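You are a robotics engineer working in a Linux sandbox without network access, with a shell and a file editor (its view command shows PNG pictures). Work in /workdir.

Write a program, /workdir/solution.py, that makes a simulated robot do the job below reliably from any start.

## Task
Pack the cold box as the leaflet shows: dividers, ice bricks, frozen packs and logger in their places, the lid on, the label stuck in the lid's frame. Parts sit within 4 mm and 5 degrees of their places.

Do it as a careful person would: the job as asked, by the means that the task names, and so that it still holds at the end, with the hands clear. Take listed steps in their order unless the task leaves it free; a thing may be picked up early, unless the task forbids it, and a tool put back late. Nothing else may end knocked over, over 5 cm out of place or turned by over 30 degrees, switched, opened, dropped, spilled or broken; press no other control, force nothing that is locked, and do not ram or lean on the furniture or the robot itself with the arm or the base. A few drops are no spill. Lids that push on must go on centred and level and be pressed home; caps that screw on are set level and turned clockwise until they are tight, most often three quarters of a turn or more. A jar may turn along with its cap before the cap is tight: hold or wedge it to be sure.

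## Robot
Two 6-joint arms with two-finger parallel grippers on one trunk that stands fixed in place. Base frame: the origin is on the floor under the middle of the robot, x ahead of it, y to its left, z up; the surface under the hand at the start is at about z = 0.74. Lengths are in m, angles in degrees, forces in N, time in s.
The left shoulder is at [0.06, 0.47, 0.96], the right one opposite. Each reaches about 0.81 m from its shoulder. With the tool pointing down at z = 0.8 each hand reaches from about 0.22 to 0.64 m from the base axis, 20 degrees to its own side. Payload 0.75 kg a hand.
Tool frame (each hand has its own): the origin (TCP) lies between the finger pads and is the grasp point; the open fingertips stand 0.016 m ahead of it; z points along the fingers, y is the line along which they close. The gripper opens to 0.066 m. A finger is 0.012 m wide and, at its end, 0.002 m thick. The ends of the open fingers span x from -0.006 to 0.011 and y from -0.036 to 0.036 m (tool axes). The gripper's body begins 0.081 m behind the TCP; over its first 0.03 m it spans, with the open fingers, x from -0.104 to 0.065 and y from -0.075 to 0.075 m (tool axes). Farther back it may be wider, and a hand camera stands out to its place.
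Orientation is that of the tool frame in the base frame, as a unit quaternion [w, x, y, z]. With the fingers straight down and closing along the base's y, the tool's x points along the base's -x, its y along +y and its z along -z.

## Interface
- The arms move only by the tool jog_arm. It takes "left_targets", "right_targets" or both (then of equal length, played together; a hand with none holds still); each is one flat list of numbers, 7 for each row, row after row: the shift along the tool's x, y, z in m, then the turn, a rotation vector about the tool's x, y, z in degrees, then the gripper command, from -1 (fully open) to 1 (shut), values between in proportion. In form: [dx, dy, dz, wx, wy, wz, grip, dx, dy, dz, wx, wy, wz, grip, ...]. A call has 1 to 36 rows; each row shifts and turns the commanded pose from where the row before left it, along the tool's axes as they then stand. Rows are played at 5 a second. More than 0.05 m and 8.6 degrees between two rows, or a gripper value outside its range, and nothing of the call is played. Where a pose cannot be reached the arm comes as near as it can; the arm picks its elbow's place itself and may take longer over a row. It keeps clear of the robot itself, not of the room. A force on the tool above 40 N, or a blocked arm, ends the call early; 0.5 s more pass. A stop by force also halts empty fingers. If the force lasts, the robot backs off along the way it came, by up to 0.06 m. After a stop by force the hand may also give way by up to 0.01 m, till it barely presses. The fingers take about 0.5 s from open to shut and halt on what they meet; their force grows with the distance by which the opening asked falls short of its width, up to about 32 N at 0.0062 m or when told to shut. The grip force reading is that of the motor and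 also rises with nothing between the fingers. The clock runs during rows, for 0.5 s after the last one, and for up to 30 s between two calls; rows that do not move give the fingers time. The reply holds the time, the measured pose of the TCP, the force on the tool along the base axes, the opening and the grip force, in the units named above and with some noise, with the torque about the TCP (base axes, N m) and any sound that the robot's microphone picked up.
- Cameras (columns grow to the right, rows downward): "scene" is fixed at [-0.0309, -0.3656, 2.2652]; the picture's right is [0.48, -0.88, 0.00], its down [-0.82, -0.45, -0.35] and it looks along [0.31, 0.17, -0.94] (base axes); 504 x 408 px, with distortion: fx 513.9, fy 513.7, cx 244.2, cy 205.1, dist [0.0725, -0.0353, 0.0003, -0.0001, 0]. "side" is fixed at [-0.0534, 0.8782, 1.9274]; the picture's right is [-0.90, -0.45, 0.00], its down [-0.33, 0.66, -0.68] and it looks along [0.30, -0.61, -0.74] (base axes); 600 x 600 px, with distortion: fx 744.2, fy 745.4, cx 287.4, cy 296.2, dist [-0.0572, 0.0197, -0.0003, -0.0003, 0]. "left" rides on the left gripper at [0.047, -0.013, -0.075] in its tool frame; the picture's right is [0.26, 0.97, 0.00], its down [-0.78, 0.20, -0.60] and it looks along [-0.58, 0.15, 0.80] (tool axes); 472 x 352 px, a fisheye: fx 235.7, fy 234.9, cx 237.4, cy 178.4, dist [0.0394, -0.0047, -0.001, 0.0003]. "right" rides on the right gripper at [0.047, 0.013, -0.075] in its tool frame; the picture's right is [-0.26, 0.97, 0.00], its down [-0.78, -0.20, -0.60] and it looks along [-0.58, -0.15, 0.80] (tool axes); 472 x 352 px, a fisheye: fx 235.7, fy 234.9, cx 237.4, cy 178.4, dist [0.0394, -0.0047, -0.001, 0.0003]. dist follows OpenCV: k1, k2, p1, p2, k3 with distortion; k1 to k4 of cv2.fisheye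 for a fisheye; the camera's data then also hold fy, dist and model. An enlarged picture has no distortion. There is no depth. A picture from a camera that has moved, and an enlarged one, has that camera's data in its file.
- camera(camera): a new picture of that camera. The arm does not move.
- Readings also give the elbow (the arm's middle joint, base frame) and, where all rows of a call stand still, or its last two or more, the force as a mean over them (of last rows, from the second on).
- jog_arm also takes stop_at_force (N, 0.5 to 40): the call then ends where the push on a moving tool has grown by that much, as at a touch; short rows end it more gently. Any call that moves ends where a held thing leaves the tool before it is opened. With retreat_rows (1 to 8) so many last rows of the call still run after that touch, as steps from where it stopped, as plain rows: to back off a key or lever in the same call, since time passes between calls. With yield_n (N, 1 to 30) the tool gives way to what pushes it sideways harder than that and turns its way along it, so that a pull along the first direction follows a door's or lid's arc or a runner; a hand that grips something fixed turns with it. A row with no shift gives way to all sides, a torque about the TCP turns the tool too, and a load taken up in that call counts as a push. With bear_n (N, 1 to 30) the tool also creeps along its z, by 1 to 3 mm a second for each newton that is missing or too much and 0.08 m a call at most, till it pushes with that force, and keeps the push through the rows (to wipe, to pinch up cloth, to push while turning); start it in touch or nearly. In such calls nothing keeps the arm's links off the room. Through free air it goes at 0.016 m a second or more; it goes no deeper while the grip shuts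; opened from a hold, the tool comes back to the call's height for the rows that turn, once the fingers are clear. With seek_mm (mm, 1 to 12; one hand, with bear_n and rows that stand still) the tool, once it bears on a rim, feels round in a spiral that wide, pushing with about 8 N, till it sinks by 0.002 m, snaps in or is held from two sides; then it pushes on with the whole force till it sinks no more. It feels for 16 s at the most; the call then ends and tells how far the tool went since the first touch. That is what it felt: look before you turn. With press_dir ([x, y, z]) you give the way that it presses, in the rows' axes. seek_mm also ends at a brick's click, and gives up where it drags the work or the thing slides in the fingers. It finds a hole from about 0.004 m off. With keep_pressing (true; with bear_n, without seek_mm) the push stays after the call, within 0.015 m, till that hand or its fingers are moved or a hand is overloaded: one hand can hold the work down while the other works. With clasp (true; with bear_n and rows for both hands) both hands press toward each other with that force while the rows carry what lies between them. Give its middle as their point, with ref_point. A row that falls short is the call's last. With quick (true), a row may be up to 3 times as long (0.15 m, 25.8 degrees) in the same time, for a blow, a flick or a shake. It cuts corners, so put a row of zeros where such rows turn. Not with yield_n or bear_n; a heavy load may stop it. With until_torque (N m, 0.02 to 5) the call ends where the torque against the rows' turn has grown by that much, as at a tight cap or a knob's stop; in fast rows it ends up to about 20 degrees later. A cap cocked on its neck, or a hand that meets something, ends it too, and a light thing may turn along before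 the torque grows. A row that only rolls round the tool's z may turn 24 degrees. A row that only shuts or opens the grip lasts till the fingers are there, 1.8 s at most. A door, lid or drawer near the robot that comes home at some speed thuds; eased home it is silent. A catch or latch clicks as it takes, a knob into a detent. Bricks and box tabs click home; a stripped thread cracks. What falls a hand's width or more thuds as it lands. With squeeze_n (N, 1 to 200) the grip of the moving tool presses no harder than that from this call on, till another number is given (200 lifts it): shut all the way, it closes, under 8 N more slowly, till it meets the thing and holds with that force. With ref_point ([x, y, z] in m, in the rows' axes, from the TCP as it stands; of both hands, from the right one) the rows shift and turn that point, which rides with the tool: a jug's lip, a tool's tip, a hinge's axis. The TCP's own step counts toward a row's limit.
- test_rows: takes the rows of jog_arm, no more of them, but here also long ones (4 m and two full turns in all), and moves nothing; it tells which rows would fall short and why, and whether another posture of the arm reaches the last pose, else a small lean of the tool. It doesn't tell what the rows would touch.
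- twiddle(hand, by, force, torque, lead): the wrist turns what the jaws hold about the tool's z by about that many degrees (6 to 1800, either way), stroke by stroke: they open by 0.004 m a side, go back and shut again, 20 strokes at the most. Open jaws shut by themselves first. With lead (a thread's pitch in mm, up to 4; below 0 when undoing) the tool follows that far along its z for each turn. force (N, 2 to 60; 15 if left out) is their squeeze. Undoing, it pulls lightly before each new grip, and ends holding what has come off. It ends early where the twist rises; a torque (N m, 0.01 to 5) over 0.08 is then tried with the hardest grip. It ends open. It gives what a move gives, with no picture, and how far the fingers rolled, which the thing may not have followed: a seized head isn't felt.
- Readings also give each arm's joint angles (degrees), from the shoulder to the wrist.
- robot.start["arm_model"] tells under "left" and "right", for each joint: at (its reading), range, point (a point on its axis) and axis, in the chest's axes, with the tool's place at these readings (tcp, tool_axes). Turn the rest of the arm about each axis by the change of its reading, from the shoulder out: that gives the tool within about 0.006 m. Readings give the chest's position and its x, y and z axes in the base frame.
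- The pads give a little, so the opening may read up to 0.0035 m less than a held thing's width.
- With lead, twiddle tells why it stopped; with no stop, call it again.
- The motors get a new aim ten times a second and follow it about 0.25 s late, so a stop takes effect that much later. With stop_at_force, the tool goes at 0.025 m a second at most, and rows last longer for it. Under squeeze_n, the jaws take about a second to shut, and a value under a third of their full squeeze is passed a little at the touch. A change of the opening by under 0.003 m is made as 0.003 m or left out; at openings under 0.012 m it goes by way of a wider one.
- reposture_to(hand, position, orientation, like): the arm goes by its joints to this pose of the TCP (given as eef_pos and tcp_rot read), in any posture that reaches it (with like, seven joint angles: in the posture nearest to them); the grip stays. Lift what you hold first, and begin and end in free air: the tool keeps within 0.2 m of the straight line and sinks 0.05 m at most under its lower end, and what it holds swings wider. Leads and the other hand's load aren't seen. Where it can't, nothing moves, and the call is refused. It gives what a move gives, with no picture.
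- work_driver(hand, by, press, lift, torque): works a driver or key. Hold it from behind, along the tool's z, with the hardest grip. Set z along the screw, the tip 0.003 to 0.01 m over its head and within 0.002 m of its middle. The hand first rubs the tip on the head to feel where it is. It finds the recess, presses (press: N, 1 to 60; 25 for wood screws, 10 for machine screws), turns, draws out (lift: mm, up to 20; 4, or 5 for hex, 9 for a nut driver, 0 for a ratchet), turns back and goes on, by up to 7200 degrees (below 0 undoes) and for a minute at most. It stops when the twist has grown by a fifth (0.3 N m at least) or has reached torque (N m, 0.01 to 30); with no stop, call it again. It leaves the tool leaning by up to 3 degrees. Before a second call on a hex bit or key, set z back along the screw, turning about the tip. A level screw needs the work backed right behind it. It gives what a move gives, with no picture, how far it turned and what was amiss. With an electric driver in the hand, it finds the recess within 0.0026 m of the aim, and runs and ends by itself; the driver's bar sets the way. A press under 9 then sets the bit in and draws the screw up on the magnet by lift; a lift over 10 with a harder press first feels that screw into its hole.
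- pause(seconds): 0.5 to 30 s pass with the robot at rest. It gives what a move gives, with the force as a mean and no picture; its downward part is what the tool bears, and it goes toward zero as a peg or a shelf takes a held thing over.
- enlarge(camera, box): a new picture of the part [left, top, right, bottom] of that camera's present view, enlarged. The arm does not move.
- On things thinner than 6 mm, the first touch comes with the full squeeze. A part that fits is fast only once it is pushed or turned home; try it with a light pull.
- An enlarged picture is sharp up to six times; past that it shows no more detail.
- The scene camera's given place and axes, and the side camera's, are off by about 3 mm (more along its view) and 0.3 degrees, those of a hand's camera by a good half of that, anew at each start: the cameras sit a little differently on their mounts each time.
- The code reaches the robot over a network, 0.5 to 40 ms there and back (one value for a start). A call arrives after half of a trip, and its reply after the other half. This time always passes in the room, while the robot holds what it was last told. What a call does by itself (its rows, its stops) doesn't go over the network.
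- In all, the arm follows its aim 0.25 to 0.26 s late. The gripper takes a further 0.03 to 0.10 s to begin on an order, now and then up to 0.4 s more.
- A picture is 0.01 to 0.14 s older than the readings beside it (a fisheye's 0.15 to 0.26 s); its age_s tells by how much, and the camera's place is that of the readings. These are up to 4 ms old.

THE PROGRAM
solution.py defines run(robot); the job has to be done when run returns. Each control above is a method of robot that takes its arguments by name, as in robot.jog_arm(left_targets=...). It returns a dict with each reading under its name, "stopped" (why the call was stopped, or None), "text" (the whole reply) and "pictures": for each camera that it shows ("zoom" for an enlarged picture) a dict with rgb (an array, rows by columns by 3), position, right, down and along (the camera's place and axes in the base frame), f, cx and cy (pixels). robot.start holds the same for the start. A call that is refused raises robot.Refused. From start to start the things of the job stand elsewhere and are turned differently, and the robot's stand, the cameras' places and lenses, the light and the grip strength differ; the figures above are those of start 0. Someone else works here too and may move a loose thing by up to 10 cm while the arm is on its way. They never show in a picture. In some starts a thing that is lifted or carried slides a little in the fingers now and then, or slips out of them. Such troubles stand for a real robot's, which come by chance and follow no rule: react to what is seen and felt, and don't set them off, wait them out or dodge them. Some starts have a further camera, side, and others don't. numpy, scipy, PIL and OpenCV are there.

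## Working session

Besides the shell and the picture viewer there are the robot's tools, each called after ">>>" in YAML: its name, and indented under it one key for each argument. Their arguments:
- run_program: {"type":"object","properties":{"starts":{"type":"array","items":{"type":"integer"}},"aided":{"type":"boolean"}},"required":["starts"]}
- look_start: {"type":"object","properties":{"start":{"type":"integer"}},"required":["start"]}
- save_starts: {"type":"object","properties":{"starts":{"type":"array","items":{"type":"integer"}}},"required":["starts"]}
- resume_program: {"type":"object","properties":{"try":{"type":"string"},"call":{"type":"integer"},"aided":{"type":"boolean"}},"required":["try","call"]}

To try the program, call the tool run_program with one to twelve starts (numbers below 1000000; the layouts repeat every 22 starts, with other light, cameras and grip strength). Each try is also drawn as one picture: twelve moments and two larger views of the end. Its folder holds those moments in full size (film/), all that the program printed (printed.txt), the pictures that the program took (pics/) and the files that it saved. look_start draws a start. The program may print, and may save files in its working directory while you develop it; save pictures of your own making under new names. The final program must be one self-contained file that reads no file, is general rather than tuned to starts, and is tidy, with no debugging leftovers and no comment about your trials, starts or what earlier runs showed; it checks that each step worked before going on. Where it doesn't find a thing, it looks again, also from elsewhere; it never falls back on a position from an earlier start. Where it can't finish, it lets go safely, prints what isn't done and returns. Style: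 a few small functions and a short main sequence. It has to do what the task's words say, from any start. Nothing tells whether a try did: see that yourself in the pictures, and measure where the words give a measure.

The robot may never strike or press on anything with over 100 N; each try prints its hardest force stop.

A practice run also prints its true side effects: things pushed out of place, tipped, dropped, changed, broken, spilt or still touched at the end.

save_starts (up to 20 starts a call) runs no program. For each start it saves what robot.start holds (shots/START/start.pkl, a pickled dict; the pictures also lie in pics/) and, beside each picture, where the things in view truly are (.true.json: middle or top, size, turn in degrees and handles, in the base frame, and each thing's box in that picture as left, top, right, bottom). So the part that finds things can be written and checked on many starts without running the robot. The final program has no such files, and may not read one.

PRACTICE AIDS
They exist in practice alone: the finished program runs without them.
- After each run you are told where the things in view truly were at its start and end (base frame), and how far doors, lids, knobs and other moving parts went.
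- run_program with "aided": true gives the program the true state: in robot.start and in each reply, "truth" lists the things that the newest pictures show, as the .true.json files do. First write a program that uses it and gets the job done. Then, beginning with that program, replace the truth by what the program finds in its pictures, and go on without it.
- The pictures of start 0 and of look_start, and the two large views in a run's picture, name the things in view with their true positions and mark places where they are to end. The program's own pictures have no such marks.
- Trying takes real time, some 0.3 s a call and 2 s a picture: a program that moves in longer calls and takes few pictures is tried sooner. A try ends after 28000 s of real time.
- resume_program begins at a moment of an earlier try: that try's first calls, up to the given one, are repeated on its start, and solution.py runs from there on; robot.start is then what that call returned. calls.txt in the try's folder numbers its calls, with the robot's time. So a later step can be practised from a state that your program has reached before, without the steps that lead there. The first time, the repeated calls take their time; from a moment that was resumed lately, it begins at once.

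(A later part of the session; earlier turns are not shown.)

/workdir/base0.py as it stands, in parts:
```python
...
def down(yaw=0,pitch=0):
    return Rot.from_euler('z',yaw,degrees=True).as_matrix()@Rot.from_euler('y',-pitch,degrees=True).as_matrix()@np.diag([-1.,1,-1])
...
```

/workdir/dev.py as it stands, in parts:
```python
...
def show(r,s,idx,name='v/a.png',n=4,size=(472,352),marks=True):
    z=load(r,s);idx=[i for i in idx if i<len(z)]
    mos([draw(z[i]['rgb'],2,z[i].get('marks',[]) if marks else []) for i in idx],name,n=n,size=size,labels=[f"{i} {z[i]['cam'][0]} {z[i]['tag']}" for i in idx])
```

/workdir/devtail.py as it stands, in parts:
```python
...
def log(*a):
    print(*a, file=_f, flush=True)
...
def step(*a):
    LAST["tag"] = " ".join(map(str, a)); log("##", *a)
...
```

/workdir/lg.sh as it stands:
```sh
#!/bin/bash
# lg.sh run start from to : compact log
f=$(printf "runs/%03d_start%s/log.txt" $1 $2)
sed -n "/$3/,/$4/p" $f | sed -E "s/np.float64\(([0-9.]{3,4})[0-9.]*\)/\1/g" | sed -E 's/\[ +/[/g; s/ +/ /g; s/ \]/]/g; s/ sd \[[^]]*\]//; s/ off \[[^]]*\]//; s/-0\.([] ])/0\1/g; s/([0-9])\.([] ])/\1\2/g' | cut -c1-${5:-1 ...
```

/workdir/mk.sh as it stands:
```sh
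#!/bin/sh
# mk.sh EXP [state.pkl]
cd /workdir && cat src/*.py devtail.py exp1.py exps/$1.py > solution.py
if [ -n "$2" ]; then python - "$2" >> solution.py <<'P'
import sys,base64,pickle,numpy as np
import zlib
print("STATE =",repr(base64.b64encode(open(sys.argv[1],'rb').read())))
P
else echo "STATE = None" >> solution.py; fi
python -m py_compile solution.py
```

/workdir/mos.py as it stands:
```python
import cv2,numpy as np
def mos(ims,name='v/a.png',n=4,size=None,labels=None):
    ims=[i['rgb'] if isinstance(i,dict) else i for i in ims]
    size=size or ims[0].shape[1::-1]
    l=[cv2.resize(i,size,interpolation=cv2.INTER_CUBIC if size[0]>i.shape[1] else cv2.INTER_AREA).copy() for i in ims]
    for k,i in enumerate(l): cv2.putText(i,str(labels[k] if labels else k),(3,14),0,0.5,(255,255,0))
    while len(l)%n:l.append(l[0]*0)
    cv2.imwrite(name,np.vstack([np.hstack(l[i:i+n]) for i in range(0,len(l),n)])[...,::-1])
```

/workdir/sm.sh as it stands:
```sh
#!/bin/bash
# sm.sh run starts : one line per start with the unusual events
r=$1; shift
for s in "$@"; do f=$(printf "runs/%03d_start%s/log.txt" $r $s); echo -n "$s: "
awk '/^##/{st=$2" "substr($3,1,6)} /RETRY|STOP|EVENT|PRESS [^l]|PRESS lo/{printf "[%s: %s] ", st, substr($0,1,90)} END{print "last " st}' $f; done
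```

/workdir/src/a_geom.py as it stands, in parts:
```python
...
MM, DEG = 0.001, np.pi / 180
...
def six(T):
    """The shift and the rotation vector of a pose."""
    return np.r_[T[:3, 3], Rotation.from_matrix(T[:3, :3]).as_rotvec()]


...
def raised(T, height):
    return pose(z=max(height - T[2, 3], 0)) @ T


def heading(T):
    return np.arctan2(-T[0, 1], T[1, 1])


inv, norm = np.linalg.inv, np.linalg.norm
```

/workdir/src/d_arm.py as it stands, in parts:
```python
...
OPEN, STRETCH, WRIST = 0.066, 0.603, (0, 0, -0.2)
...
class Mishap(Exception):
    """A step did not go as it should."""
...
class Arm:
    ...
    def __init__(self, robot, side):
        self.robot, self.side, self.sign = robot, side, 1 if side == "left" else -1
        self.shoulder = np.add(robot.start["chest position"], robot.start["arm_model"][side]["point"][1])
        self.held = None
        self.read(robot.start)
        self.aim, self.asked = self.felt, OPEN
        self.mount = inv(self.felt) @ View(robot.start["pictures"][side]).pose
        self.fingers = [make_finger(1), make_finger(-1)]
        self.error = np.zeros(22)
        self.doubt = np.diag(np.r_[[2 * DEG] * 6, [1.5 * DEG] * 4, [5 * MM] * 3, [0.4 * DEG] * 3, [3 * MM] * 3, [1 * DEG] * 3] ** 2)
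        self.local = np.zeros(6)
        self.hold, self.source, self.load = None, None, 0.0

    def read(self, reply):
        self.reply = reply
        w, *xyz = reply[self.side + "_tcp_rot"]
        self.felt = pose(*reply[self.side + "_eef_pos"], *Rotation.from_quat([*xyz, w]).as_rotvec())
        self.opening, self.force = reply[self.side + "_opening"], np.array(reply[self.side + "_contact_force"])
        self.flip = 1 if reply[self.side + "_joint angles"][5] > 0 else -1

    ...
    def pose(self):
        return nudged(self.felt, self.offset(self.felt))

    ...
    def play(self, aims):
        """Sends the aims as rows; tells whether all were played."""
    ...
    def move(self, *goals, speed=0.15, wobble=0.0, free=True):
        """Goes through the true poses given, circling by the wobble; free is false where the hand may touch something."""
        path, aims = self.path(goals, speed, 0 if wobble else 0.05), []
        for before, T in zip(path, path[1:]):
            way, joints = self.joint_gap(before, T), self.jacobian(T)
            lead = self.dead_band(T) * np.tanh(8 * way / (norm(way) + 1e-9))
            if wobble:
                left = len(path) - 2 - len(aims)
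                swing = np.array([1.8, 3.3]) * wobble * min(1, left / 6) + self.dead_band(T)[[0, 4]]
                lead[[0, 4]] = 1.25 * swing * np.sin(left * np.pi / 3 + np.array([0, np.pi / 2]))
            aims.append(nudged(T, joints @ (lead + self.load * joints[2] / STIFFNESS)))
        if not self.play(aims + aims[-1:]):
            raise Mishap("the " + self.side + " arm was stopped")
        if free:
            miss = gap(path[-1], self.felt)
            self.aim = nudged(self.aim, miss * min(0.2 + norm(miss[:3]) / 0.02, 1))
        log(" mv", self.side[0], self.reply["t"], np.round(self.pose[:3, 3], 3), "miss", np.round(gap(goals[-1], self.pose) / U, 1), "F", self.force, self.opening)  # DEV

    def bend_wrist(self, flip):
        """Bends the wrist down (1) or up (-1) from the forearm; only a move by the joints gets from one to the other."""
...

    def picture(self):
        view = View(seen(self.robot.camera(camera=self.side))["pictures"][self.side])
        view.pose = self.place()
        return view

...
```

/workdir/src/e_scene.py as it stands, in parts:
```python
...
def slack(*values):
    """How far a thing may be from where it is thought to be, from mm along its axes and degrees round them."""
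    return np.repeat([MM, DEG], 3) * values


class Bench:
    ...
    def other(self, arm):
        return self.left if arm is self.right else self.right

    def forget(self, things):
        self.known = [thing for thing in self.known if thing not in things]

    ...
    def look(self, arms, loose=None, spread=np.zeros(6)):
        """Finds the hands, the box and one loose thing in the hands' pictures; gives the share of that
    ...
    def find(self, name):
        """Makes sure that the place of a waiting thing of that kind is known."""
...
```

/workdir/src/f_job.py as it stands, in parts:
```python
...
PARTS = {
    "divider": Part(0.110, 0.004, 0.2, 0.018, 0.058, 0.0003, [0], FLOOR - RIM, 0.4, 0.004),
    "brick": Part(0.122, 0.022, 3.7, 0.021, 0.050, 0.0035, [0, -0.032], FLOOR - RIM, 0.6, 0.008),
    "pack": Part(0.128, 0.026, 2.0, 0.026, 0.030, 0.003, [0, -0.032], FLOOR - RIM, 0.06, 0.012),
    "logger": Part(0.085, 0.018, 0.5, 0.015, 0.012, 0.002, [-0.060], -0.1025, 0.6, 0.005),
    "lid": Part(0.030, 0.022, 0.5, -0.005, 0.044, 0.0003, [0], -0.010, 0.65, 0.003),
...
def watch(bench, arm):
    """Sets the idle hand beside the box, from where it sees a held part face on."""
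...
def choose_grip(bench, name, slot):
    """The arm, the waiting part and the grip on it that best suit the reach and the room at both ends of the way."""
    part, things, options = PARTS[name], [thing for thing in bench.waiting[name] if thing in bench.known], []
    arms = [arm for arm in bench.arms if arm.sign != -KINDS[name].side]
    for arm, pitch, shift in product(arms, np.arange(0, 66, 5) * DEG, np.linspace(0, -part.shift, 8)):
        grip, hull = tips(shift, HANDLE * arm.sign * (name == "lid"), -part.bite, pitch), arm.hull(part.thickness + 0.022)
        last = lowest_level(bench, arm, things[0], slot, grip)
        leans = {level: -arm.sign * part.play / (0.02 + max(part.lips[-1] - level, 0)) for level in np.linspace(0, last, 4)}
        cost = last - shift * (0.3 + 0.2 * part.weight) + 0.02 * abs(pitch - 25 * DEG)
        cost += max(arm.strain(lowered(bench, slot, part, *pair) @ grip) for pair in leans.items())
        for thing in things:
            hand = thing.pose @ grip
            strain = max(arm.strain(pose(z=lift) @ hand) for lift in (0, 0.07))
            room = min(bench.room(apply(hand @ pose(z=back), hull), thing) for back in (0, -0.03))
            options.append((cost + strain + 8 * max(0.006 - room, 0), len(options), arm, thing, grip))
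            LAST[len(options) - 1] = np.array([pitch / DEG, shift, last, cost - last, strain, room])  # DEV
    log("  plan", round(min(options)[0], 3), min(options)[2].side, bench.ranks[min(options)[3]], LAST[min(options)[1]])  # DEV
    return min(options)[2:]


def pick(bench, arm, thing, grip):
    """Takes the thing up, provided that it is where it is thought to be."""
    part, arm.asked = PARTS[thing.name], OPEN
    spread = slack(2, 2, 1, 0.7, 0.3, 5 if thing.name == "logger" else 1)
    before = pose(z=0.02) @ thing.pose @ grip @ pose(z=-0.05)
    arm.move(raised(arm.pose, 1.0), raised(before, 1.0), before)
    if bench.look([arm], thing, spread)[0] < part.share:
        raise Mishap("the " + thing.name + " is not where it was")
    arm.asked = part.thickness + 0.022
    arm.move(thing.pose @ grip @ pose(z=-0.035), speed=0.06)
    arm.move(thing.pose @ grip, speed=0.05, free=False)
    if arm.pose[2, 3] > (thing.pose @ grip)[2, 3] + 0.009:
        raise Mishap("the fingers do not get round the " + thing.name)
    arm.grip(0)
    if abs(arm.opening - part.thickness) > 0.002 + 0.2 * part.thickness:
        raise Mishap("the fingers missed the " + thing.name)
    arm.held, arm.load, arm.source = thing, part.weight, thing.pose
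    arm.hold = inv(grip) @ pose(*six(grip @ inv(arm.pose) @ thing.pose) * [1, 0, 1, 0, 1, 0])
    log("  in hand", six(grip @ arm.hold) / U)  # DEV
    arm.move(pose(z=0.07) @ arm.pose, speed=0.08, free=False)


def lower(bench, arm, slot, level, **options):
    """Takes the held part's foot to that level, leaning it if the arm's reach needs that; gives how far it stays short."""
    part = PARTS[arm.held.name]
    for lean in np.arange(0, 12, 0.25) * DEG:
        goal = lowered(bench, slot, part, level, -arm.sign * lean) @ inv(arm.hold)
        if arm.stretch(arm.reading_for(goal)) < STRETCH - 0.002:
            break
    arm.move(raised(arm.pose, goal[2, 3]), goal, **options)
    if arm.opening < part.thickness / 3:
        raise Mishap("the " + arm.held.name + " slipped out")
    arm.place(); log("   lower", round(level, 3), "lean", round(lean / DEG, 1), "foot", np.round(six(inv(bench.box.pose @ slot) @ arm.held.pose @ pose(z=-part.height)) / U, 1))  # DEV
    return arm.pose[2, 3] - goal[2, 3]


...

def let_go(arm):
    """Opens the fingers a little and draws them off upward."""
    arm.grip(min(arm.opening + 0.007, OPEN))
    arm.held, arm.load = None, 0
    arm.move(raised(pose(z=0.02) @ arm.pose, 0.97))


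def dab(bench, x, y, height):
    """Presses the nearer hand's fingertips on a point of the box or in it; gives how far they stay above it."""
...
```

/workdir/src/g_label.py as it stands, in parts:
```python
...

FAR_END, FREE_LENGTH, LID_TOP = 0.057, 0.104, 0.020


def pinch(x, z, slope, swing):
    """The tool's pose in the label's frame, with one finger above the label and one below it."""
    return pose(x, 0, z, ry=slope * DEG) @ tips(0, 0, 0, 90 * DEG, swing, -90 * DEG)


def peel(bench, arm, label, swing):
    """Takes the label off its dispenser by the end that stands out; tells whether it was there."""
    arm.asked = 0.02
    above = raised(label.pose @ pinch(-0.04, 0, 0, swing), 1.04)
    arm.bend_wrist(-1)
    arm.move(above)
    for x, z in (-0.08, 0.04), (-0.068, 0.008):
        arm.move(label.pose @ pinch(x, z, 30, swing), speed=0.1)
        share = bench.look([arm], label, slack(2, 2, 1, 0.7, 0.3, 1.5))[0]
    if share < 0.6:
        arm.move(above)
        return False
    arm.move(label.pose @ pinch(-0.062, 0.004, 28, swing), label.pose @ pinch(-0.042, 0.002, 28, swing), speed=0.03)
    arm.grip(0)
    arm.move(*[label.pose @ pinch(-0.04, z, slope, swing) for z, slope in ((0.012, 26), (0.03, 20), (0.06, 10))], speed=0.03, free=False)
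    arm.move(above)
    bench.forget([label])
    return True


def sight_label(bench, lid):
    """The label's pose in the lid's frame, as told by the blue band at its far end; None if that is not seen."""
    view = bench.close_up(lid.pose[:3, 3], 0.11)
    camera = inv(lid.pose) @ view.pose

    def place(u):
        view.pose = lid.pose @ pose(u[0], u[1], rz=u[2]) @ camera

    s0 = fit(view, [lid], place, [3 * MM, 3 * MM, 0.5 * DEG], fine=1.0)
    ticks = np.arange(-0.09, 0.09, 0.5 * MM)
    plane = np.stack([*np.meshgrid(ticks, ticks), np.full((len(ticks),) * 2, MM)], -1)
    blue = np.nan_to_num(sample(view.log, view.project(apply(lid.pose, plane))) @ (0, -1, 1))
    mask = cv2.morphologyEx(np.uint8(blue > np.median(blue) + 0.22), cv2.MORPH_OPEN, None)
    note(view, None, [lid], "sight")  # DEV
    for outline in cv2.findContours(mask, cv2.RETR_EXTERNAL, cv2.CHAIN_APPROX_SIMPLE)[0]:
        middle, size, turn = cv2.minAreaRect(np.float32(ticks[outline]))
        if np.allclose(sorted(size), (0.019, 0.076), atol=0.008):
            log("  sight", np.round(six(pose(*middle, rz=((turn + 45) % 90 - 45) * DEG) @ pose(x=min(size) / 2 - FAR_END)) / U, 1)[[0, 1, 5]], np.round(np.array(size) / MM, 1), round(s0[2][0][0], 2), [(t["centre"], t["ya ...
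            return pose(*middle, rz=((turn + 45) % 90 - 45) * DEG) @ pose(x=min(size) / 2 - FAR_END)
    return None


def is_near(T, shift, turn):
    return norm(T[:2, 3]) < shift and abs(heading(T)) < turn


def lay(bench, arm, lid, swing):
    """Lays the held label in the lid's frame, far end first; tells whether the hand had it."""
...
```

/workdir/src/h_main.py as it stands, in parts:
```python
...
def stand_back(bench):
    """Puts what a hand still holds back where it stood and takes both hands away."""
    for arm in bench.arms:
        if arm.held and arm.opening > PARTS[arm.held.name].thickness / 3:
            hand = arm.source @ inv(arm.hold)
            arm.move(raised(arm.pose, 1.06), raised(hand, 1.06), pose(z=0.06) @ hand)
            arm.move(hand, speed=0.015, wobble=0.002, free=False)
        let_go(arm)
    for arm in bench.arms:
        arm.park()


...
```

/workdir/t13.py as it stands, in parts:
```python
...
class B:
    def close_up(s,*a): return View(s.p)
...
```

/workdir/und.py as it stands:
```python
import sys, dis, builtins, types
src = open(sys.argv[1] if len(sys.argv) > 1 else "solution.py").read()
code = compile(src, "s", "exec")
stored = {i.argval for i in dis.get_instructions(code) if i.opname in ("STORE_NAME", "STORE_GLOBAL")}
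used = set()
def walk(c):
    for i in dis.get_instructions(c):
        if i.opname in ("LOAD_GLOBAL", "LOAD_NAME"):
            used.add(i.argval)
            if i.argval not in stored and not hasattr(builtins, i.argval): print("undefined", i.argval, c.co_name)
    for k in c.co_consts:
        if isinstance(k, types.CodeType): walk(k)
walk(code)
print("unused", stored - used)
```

```bash
cd /workdir; ./sm.sh 24 11 13 0; for s in 11 13 0; do ./lg.sh 24 $s 'PRESS lid' 'XXX' 200 | grep "sight\|proud\|repost" | sed -E 's/\[\(\[[^)]*\), //' | cut -c1-150; done;  grep -n -B7 -A2 "STOP" runs/024_start13/log.txt | sed -E 's/ +/ /g' | cut -c1-220; ./lg.sh 24 13 '## logger' 'in hand' 150 | grep -v "^ loc\|^ T {" | head -30
```

```text
11: last label 
13: [divider 0.109: EVENT stopped in row 5 (right hand): the force on the tool passed its limit at 53 N (the r] [divider 0.109: STOP right stopped in row 5 (right hand): the force on the tool passed its limit at 53 N (] [divider 0.109: EVENT the right arm was stopped] [logger -0.119: EVENT the fingers do not get round the logger] last label 
0: last label 
 proud 0.002771336930918255
 repost [0.523 -1.94 -3.42 -0.122 0.633 -0.239] [12.7, -3.2, 0.0, 102.4, -10.3, -50.5, -74.6] [17.6, -2.3, 0.0, 140.4, 20.7, -52.6, -105.3] None
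 sight [-1.7 2.1 -0.4] [76.6 16.6] 0.77 ([0.413, -0.014, 0.948], -90.0, 27, 0.925)]
 sight [-1.5 1.2 0] [17 76.5] 0.73 ([0.412, -0.015, 0.946], -90.0, 23, 0.925)]
 sight [-1 -0.5 0] [18.5 76] 0.79 ([0.411, -0.016, 0.942], -90.0, 18, 0.925)]
 sight [-2.5 -0.5 0] [18.5 76] 0.78 ([0.409, -0.016, 0.939], -90.0, 14, 0.925)]
 sight [-1.7 -0.8 -0.5] [75.7 19.2] 0.83 ([0.407, -0.017, 0.925], -91.0, 0, 0.925)]
 proud 0.0020940142440563185
 repost [0.959 -1.308 -4.661 -0.015 1.105 -0.241] [14.0, -4.8, 0.0, 105.0, -11.9, -47.3, -70.1] [18.7, -3.4, 0.0, 142.0, 19.2, -49.4, -101.3] None
 sight [-0.1 0.2 -0.5] [76.6 14.7] 0.81 ([0.415, -0.014, 0.949], -90.0, 27, 0.925)]
 sight [0.5 0 0] [76 16.5] 0.83 ([0.414, -0.014, 0.945], -90.0, 22, 0.925)]
 sight [-1 1 0] [76 17.5] 0.83 ([0.412, -0.013, 0.942], -90.0, 19, 0.925)]
 sight [-2 0.5 0] [19 76] 0.82 ([0.41, -0.014, 0.937], -90.0, 12, 0.925)]
 sight [-1.5 0 0] [76 19.5] 0.91 ([0.411, -0.016, 0.925], -90.0, 0, 0.925)]
 proud 0.00391756035334535
 repost [0.817 -0.842 -5.393 -0.189 1.168 0.093] [11.5, -5.3, 0.0, 104.3, -5.8, -45.8, -71.8] [16.5, -4.6, 0.0, 142.3, 25.0, -46.3, -102.9] None
 sight [4 -3.1 -2] [77.3 15.2] 0.78 ([0.417, -0.02, 0.947], -92.0, 25, 0.925)]
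 sight [0 -2.3 -0.8] [76.9 16] 0.84 ([0.413, -0.019, 0.945], -91.0, 22, 0.925)]
 sight [-0.3 -0.9 -0.5] [76.4 17.4] 0.84 ([0.412, -0.017, 0.942], -91.0, 18, 0.925)]
 sight [-2.5 0.7 0] [75.5 18.5] 0.85 ([0.409, -0.015, 0.938], -90.0, 12, 0.925)]
 sight [-3 -0.3 0] [18.5 75.5] 0.86 ([0.407, -0.017, 0.925], -90.0, 0, 0.925)]
36- mv r 50.8 [ 0.329 -0.256 0.889] miss [ 2.3 1.5 2.1 0.4 -0.5 -0.5] F [0.7 2.6 3. ] 0.066
37- see r 0.64 [-0.1 -0.3 -0.4 -0.4 -0. 1.3] box [412.5 -16.4 -0.7] di0.66/97 di0.57/91 di0.66/105 di0.44/83 di0.64/112 di0.35/59 la0.55/37
38- pic 11
39- loc r [-6.1 -3.2 0.2 -0.6 -0.2 1.6] sd [0.3 0.2 0.2 0.1 0.1 0.1] off [ -8.6 -16.9 -3.4 -2. 2.3 -1.3]
40- TRUE [0.43, -0.283, 0.799] -105.0 0 [0.744, 0.854] est-true [ 2.5 -1. -0.4] rot [ -0.4 0. -13.3]
41- mv r 52.9 [ 0.34 -0.262 0.861] miss [ 0.8 1.2 0.4 -0.2 -0.3 0.3] F [-3.2 -3.9 4.2] 0.0258
42-EVENT stopped in row 5 (right hand): the force on the tool passed its limit at 53 N (the readings are from after the stop); the commanded pose is now the measured one
43:STOP right stopped in row 5 (right hand): the force on the tool passed its limit at 53 N (the readings are from after the stop); the commanded pose is now the measured one [ 25.088 -14.788 -13.357 -1.513 1.198 -1.869]
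44-EVENT the right arm was stopped
45- pic 12
## logger -0.119
 plan -0.075 right 0 [25 0 -0.075 0 0 0.008]
 mv l 808.8 [0.415 0.256 1.076] miss [-1.3 2.1 1 -0.8 -0.1 -0.2] F [-8.2 0.1 -1.8] 0.0656
 see l 0.74 None box [413.9 -15.7 -0.5] bo0.74/551 li0.74/292 br0.95/39 br0.93/41 pa0.62/40 pa0.37/26 pa0.71/48 pa0.57/36 lo0.67/16 la1.00/91 di0.53/4 # 120
 mv r 815.9 [0.55 -0.24 0.891] miss [1.9 -1 -0.5 0.3 0.4 -0.6] F [1.4 0.7 2.5] 0.066
 see r 0.97 [1.4 -0.3 -0.2 -0.3 0 -1.8] box [413.9 -15.8 -0.5] li0.59/69 lo0.97/64 la1.00/62 # 121
 TRUE [0.571, -0.231, 0.782] -78.0 0 [0.74, 0.825] est-true [2.2 -0.6 0.3] rot [-0.3 -0.1 9.5]
 mv r 817.6 [0.556 -0.238 0.855] miss [-0.4 -0.4 -2.8 0 0.5 0] F [-6.6 -4.9 2.5] 0.0401
 mv r 819.4 [0.578 -0.232 0.837] miss [7.2 3.4 11 1.6 -1.2 -0.6] F [-4.1 -2.9 6.7] 0.0401
EVENT the fingers do not get round the logger # 122 # 123
 grip l 0.0656 0.0
 mv l 821.8 [0.413 0.255 1.095] miss [-2.2 -0.1 -0.9 -0.5 0 -0.2] F [1.1 -0.8 -4.8] 0.0656
 grip r 0.0469 0.1
 mv r 826.1 [0.577 -0.23 0.968] miss [-1.6 1.1 -2.2 0.2 0.3 0.6] F [0.5 0.6 -5.3] 0.0469
 mv l 832.1 [0.151 0.172 1.03] miss [1.3 1.6 0.3 0.1 -1.2 0.1] F [2.9 6.1 -3.1] 0.0656
 mv r 837.1 [0.149 -0.172 1.029] miss [-1.2 -1.9 -0.7 -0.3 -1.5 0] F [2 -6.2 -2.5] 0.0469
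## logger -0.119
survey logger [572.7 -234.6 825 0 0 10.7] [1] [66] # 124
 plan -0.075 right 0 [25 0 -0.075 0 0 0.008]
 mv l 845.5 [0.416 0.255 1.074] miss [-0.1 0.5 -1 -0.5 0.3 0.1] F [-7.4 0.3 -1.7] 0.0656
 see l 0.74 None box [413.9 -15.3 -0.5] bo0.74/553 li0.75/302 br0.90/37 br0.93/41 pa0.68/44 pa0.39/28 pa0.72/49 pa0.63/40 la0.92/84 di0.51/45 lo0.79/1 # 125
 mv r 851.7 [0.549 -0.236 0.889] miss [0 3.5 -2.6 0.2 0.4 0.3] F [1.7 -0.2 4.1] 0.066
 see r 0.8 [1.3 -0.7 0 -0.9 0 -3.7] box [413.9 -15.3 -0.5] li0.71/70 la1.00/63 lo0.80/53 # 126
 TRUE [0.571, -0.231, 0.782] -78.0 0 [0.74, 0.825] est-true [2.3 -1.9 0.5] rot [-0.9 -0.1 7.5]
 mv r 853.4 [0.556 -0.239 0.855] miss [-0.1 -1.9 -2.7 0.1 0.3 0] F [-9.1 -6.5 2.4] 0.0401
 mv r 855.1 [0.577 -0.234 0.834] miss [6.3 1.7 8.2 1.2 -0.9 -0.9] F [-5.3 -4 6.5] 0.0401
 grip r 0.0173 20.8
 in hand [-7.231 0 -7.708 0 1.064 0]
```

```bash
cd /workdir && ./lg.sh 24 13 '## divider 0.109' 'in hand' 150 | grep -v "^ loc\|^ T {" | grep "plan\|mv r\|grip" | head -16; python - <<'E'
from dev import *
show(24,13,[11,12,13,121,122,123],n=3,size=(640,520))
E
```

```text
 plan -0.044 right 4 [65 -0.05 -0.088 0.044 0 0.008]
 mv r 50.8 [0.329 -0.256 0.889] miss [2.3 1.5 2.1 0.4 -0.5 -0.5] F [0.7 2.6 3] 0.066
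 mv r 52.9 [0.34 -0.262 0.861] miss [0.8 1.2 0.4 -0.2 -0.3 0.3] F [-3.2 -3.9 4.2] 0.0258
 grip l 0.066 0.1
 grip r 0.033 0.1
 mv r 60.1 [0.347 -0.256 0.968] miss [0.1 -0.9 -1.6 0 0.2 0.4] F [-0.6 0.4 -5.8] 0.033
 mv r 69.2 [0.15 -0.171 1.026] miss [0 -0.8 -3.9 -0.7 -0.6 -0.4] F [1.8 -6.8 -2.3] 0.033
 plan -0.042 right 0 [65 -0.033 -0.088 0.046 0 0.048]
 mv r 84.7 [0.332 -0.297 0.889] miss [0.1 2.9 1.9 0.7 0 0.1] F [-0.4 2.5 4.8] 0.066
 mv r 86.5 [0.344 -0.306 0.862] miss [-0.3 0.7 1.2 0.1 0.1 -0.3] F [-0.7 1.4 4.1] 0.0258
 mv r 88.2 [0.375 -0.312 0.845] miss [-0.3 1.7 -0.4 0 0.4 -0.1] F [-3.4 -3.2 4.5] 0.0258
 grip r 0.0031 20.9
```

View /workdir/v/a.png

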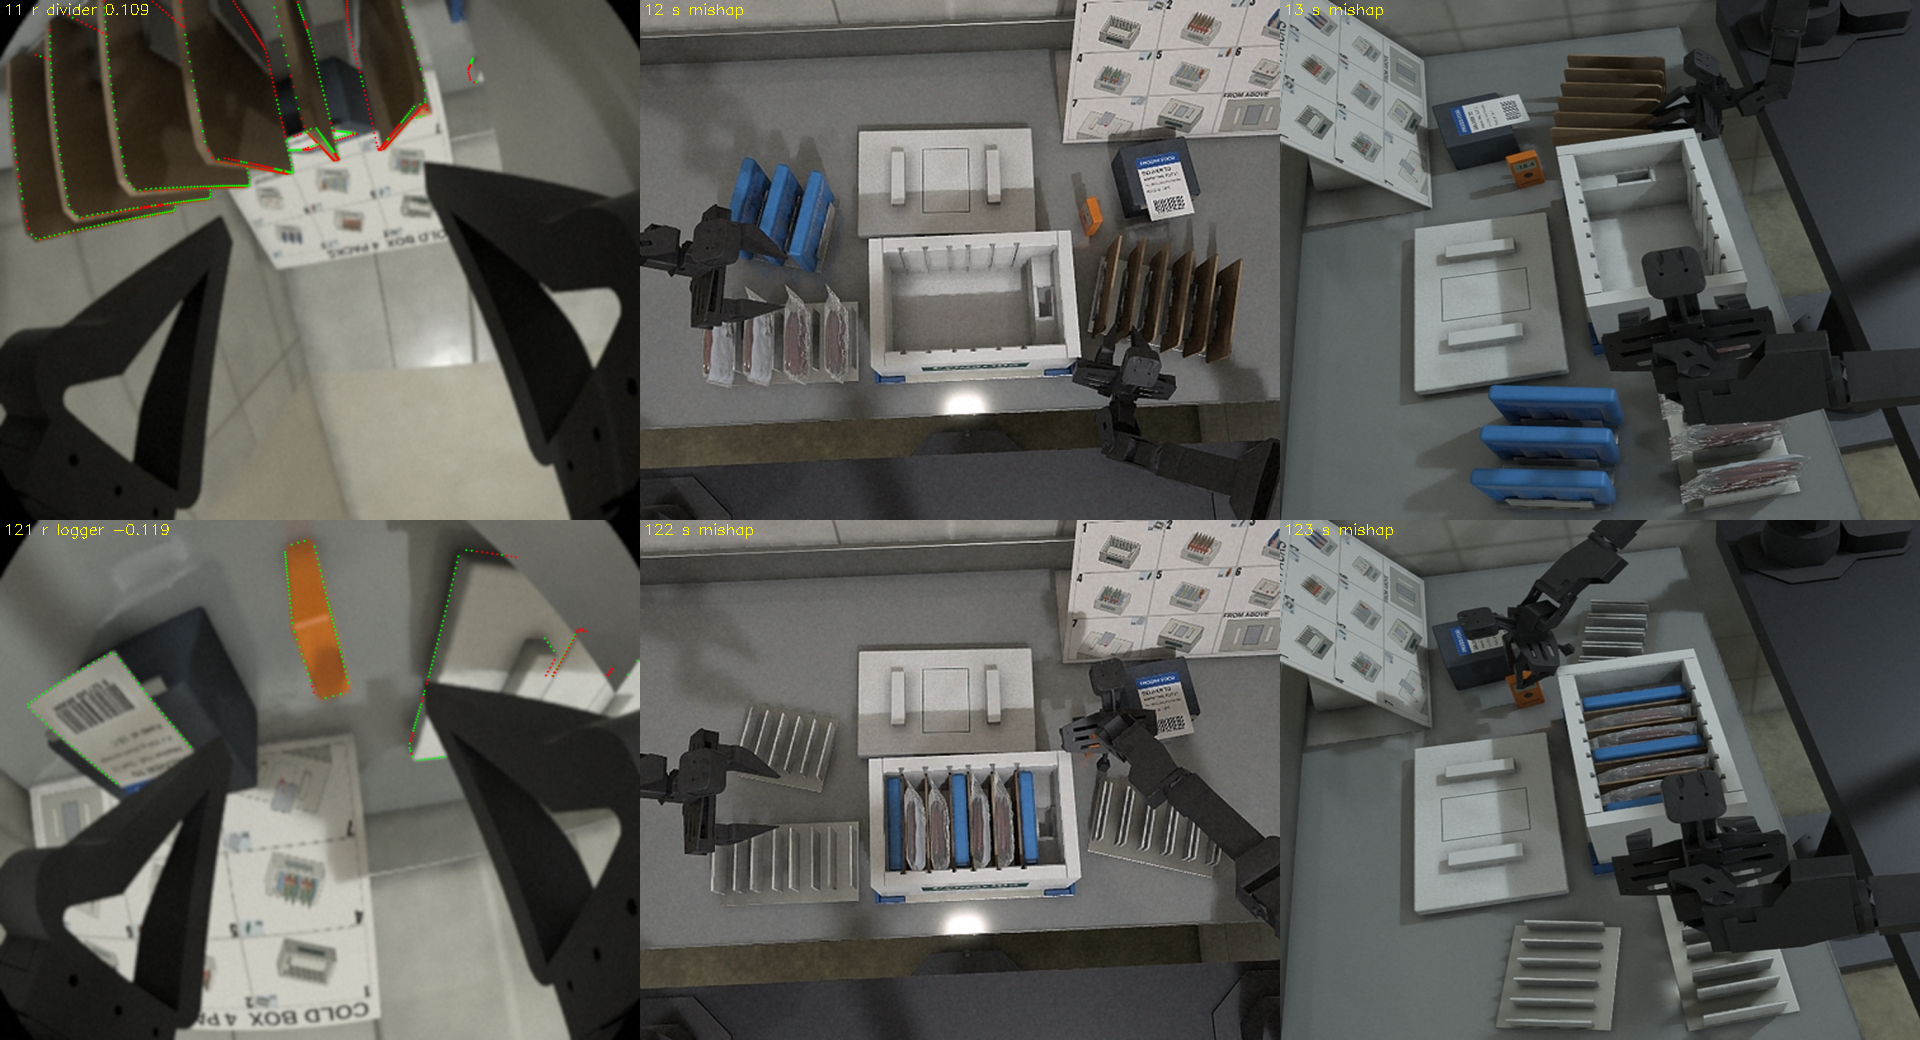

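```bash
cd /workdir && sed -i 's/s \* 60/s * 75/g' src/d_arm.py && grep -n "s \* 75" src/d_arm.py && cat t7.py
```

```text
81:            runs += [[(25, 0, -83), (20, s * 75, -81), (-15, s * 75, -81), (-15, s * 75, -100), (-105, s * 22, -100)],
82:                     [(20, s * 75, -100), (27, s * 25, -120), (27, s * 25, -175), (50, s * 30, -205)]]
from dev import *
import dev
dev.LAST={}
def bench_of(s):
    b=Bench(Fake(s));b.box.pose=pose(0.411,-0.014,RIM);b.known=list(b.ranks);b.things=list(b.ranks)
    for n,row in b.waiting.items():
        for t,q in zip(row,sorted(true0(s,n if n!='box' else 'xx'),key=lambda q:q['centre'][1])): t.pose=pose(*q['centre'][:2],KINDS[n][3],rz=(q['yaw']+90-3.5*(n=='pack'))*DEG)
    return b
if __name__=='__main__':
  for s in map(int,sys.argv[1:]):
    b=bench_of(s);t0=time.time();print('start',s,end=' ')
    for n,a,ys in (('divider',[b.right],GROOVES),('brick',[b.left],(-.088,.018,.124)),('pack',[b.left],(-.054,-.016,.052,.09)),('logger',[b.right],[POCKET]),('lid',b.arms,[0])):
        for y in ys:
            def lg(*a):
                v=a[-1]
                if v[3]>0.06 or v[4]>0.03 or v[5]<0.003: print('|',n[:2],round(y*1000),a[2][0],a[3],*np.round(v*[1,1e3,1e3,1e3,1e3,1e3]).astype(int),end=' ')
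            dev.log=lg
            slot=pose(y=y);_,t,g=choose_grip(b,a,n,slot);t.pose=lowered(b,slot,PARTS[n],PARTS[n].floor);b.waiting[n].remove(t)
    print(round(time.time()-t0),flush=True)
```

```bash
cd /workdir && sed -i 's/choose_grip(b,a,n,slot)/choose_grip(b,n,slot)/; s/if v\[3\]>0.06 or v\[4\]>0.03 or v\[5\]<0.003/if v[3]>0.1 or v[4]>0.05 or v[5]<0.004/' t7.py && export OMP_NUM_THREADS=1 OPENBLAS_NUM_THREADS=1; (python t7.py 0 1 2 3 4 5 6 7 8 9 10 > /tmp/a.txt & python t7.py 11 12 13 14 15 16 17 18 19 20 21 > /tmp/b.txt; wait); cat /tmp/a.txt /tmp/b.txt
```

```text
start 0 | di 109 r 5 55 -58 -91 51 92 10 | di 71 r 4 40 -17 -121 30 50 6 | br -88 l 2 50 -14 -118 43 0 4 30
start 1 | di 109 r 5 55 -58 -91 50 85 10 | br -88 l 2 50 -14 -118 43 0 4 31
start 2 | br -88 l 1 50 -14 -118 43 0 3 | pa 90 l 0 0 0 -130 9 0 4 27
start 3 | br -88 l 2 50 -14 -118 43 0 4 | lo -119 r 0 0 0 -78 9 0 -1 28
start 4 | br -88 l 0 50 -14 -118 43 0 4 | li 0 r 0 35 0 -10 3 48 1 29
start 5 | di 109 r 5 55 -58 -91 50 89 9 | br -88 l 0 50 -14 -118 43 0 4 33
start 6 | br -88 l 0 50 -14 -118 44 0 4 | li 0 r 0 35 0 -10 3 13 1 31
start 7 | br -88 l 2 50 -14 -118 43 0 4 | li 0 r 0 35 -6 -10 6 18 3 27
start 8 | br -88 l 2 50 -14 -118 43 0 4 | li 0 r 0 35 0 -10 3 17 4 26
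start 9 26
start 10 24
start 11 | br -88 l 2 50 -14 -118 43 0 4 28
start 12 | di 109 r 5 60 -50 -88 45 60 8 | br -88 l 0 50 -14 -118 43 0 3 32
start 13 | br -88 l 0 40 -50 -112 89 0 4 28
start 14 29
start 15 | lo -119 r 0 30 -7 -75 4 0 2 30
start 16 32
start 17 | di 109 r 5 55 -58 -91 50 86 10 | br -88 l 1 50 -14 -118 43 0 3 33
start 18 | br -88 l 2 50 -14 -118 43 0 4 28
start 19 | di -73 r 5 25 0 -142 0 0 -3 | br -88 l 0 50 -14 -118 43 0 4 | pa 90 l 0 10 0 -130 5 0 1 26
start 20 | di 71 r 3 45 -8 -127 23 0 4 26
start 21 25
```

```bash
cd /workdir && cat > ed.py <<'E'
def sub(f,a,b):
    s=open(f).read(); assert s.count(a)==1,(f,a,s.count(a)); open(f,'w').write(s.replace(a,b))
def between(f,a,b,new):
    s=open(f).read(); i=s.index(a); j=s.index(b,i) if b else len(s); open(f,'w').write(s[:i]+new+s[j:])
A,B,C,D,E,F,G,H=['src/'+n+'.py' for n in 'a_geom b_vision c_things d_arm e_scene f_job g_label h_main'.split()]
E
python - <<'E'
from ed import *
sub(D,'self.hold, self.source, self.load = None, None, 0.0','self.hold, self.source, self.load, self.width = None, None, 0.0, 0.0')
sub(D,'''        if not self.play(aims + aims[-1:]):
''','''        played = self.play(aims + aims[-1:])
        if self.held and self.opening < self.width / 3 - 0.0003:
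            name, self.held, self.load = self.held.name, None, 0.0
            raise Mishap("the " + name + " slipped out")
        if not played:
''')
sub(D,'''    def picture(self):''','''    def take(self, thing, hold, load):
        """Notes what the fingers have closed on, how it sits in them and where it stood."""
        self.held, self.hold, self.load, self.source, self.width = thing, hold, load, thing.pose, self.opening

    def let_go(self):
        """Opens the fingers a little and draws them off upward."""
        self.grip(min(self.opening + 0.007, OPEN))
        self.held, self.load = None, 0.0
        self.move(raised(pose(z=0.02) @ self.pose, 0.97))

    def picture(self):''')
between(F,'def let_go','def dab','')
sub(F,'let_go(arm)','arm.let_go()')
sub(H,'let_go(arm)','arm.let_go()')
sub(H,'if arm.held and arm.opening > PARTS[arm.held.name].thickness / 3:','if arm.held:')
sub(F,'''    arm.held, arm.load, arm.source = thing, part.weight, thing.pose
    arm.hold = inv(grip) @ pose(*six(grip @ inv(arm.pose) @ thing.pose) * [1, 0, 1, 0, 1, 0])
''','''    arm.take(thing, inv(grip) @ pose(*six(grip @ inv(arm.pose) @ thing.pose) * [1, 0, 1, 0, 1, 0]), part.weight)
''')
sub(F,'''    if arm.opening < part.thickness / 3:
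        raise Mishap("the " + arm.held.name + " slipped out")
''','')
sub(F,'np.arange(0, 66, 5)','np.arange(-15, 66, 5)')
between(G,'FAR_END, FREE','def pinch','''FAR_END, LID_TOP = 0.057, 0.020

# The fingertips' way down to the lid. The label's far edge trails on the lid, and its glue takes only at the end.
DESCENT = [(-0.023, 0.067, 13), (-0.0373, 0.044, 18), (-0.0395, 0.037, 19), (-0.0412, 0.030, 20), (-0.0418, 0.020, 22)]


''')
between(G,'def peel','def sight_label','''def peel(bench, arm, swing):
    """Takes the label off its dispenser by the end that stands out."""
    label, arm.asked = bench.label, 0.02
    above = raised(label.pose @ pinch(-0.04, 0, 0, swing), 1.04)
    arm.bend_wrist(-1)
    arm.move(above)
    for x, z in (-0.08, 0.04), (-0.068, 0.008):
        arm.move(label.pose @ pinch(x, z, 30, swing), speed=0.1)
        if bench.look([arm], label, slack(2, 2, 1, 0.7, 0.3, 1.5))[0] < 0.6:
            raise Mishap("the label is not where it was")
    grip = pinch(-0.042, 0.002, 28, swing)
    arm.move(label.pose @ pinch(-0.062, 0.004, 28, swing), label.pose @ grip, speed=0.03)
    arm.grip(0)
    arm.take(label, inv(grip), 0.0)
    bench.forget([label])
    way = [label.pose @ pinch(-0.04, z, slope, swing) for z, slope in ((0.012, 26), (0.03, 20), (0.06, 10))]
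    arm.move(*way, speed=0.03, free=False)
    arm.move(above)


''')
between(G,'def lay',None,'''def lay(bench, arm, swing):
    """Steers the held label's far end into the lid's frame and lays it down."""
    lid, aim = bench.lid, np.eye(4)
    arm.move(lid.pose @ pinch(-0.04, 0.115, 0, swing), lid.pose @ pinch(*DESCENT[0], swing))
    bench.look([bench.other(arm), arm])
    for limit in np.array([1.5, 1.5, 1.8, 2, 2.5, 2.5]) * MM:
        for stage, near in zip(DESCENT[1:], (1, 1, limit, limit + MM)):
            arm.move(lid.pose @ aim @ pinch(*stage, swing), speed=0.02)
            miss = sight_label(bench)
            if miss is None:
                raise Mishap("the label is not in the fingers")
            lifted, aim = lid.pose @ aim @ pinch(*DESCENT[0], swing), inv(pose(*0.7 * six(miss))) @ aim
            if not is_near(miss, near):
                break
        else:
            return
        log("RETRY label")  # DEV
        dab(bench, 0.075, 0.06, LID_TOP)
        arm.move(lifted, pose(0.02, 0, 0.04) @ lifted, lid.pose @ aim @ pinch(*DESCENT[0], swing), speed=0.03)
        watch(bench, bench.other(arm))
    raise Mishap("the label does not come to lie in the frame")


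def stick_label(bench):
    """The right hand brings the label and the left rubs it down, from its far end on."""
    step("label")  # DEV
    holder, lid = bench.right, bench.lid
    for arm in bench.arms:
        watch(bench, arm)
    if sight_label(bench) is None:
        bench.find("label")
        watch(bench, bench.left)
        swing = np.clip(10 * DEG - heading(bench.label.pose), -15 * DEG, 25 * DEG)
        peel(bench, holder, swing)
        lay(bench, holder, swing)
        for x in 0.047, 0.028:
            dab(bench, x, 0, LID_TOP)
        holder.grip(0.004)
        holder.held = None
        holder.move(lid.pose @ pinch(-0.078, 0.02, 22, swing), speed=0.015, free=False)
        holder.move(lid.pose @ pose(y=-0.1) @ pinch(-0.13, 0.1, 10, swing))
    for x in 0.009, -0.009, -0.028, -0.047:
        dab(bench, x, 0, LID_TOP)
    watch(bench, bench.left)
    miss = sight_label(bench)
    if miss is None or not is_near(miss, 4 * MM):
        raise Mishap("the label does not lie in the lid's frame")
''')
sub(G,'''def is_near(T, shift, turn):
    return norm(T[:2, 3]) < shift and abs(heading(T)) < turn''','''def is_near(miss, limit):
    return max(norm(miss[:2, 3]), FAR_END * abs(heading(miss))) < limit''')
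sub(G,'def sight_label(bench, lid):','def sight_label(bench):')
sub(G,'''    view = bench.close_up(lid.pose[:3, 3], 0.11)''','''    lid = bench.lid
    view = bench.close_up(lid.pose[:3, 3], 0.11)''')
E
./mk.sh all2; python und.py
```

```text
unused {'run', 'time', 'hpic'}
```

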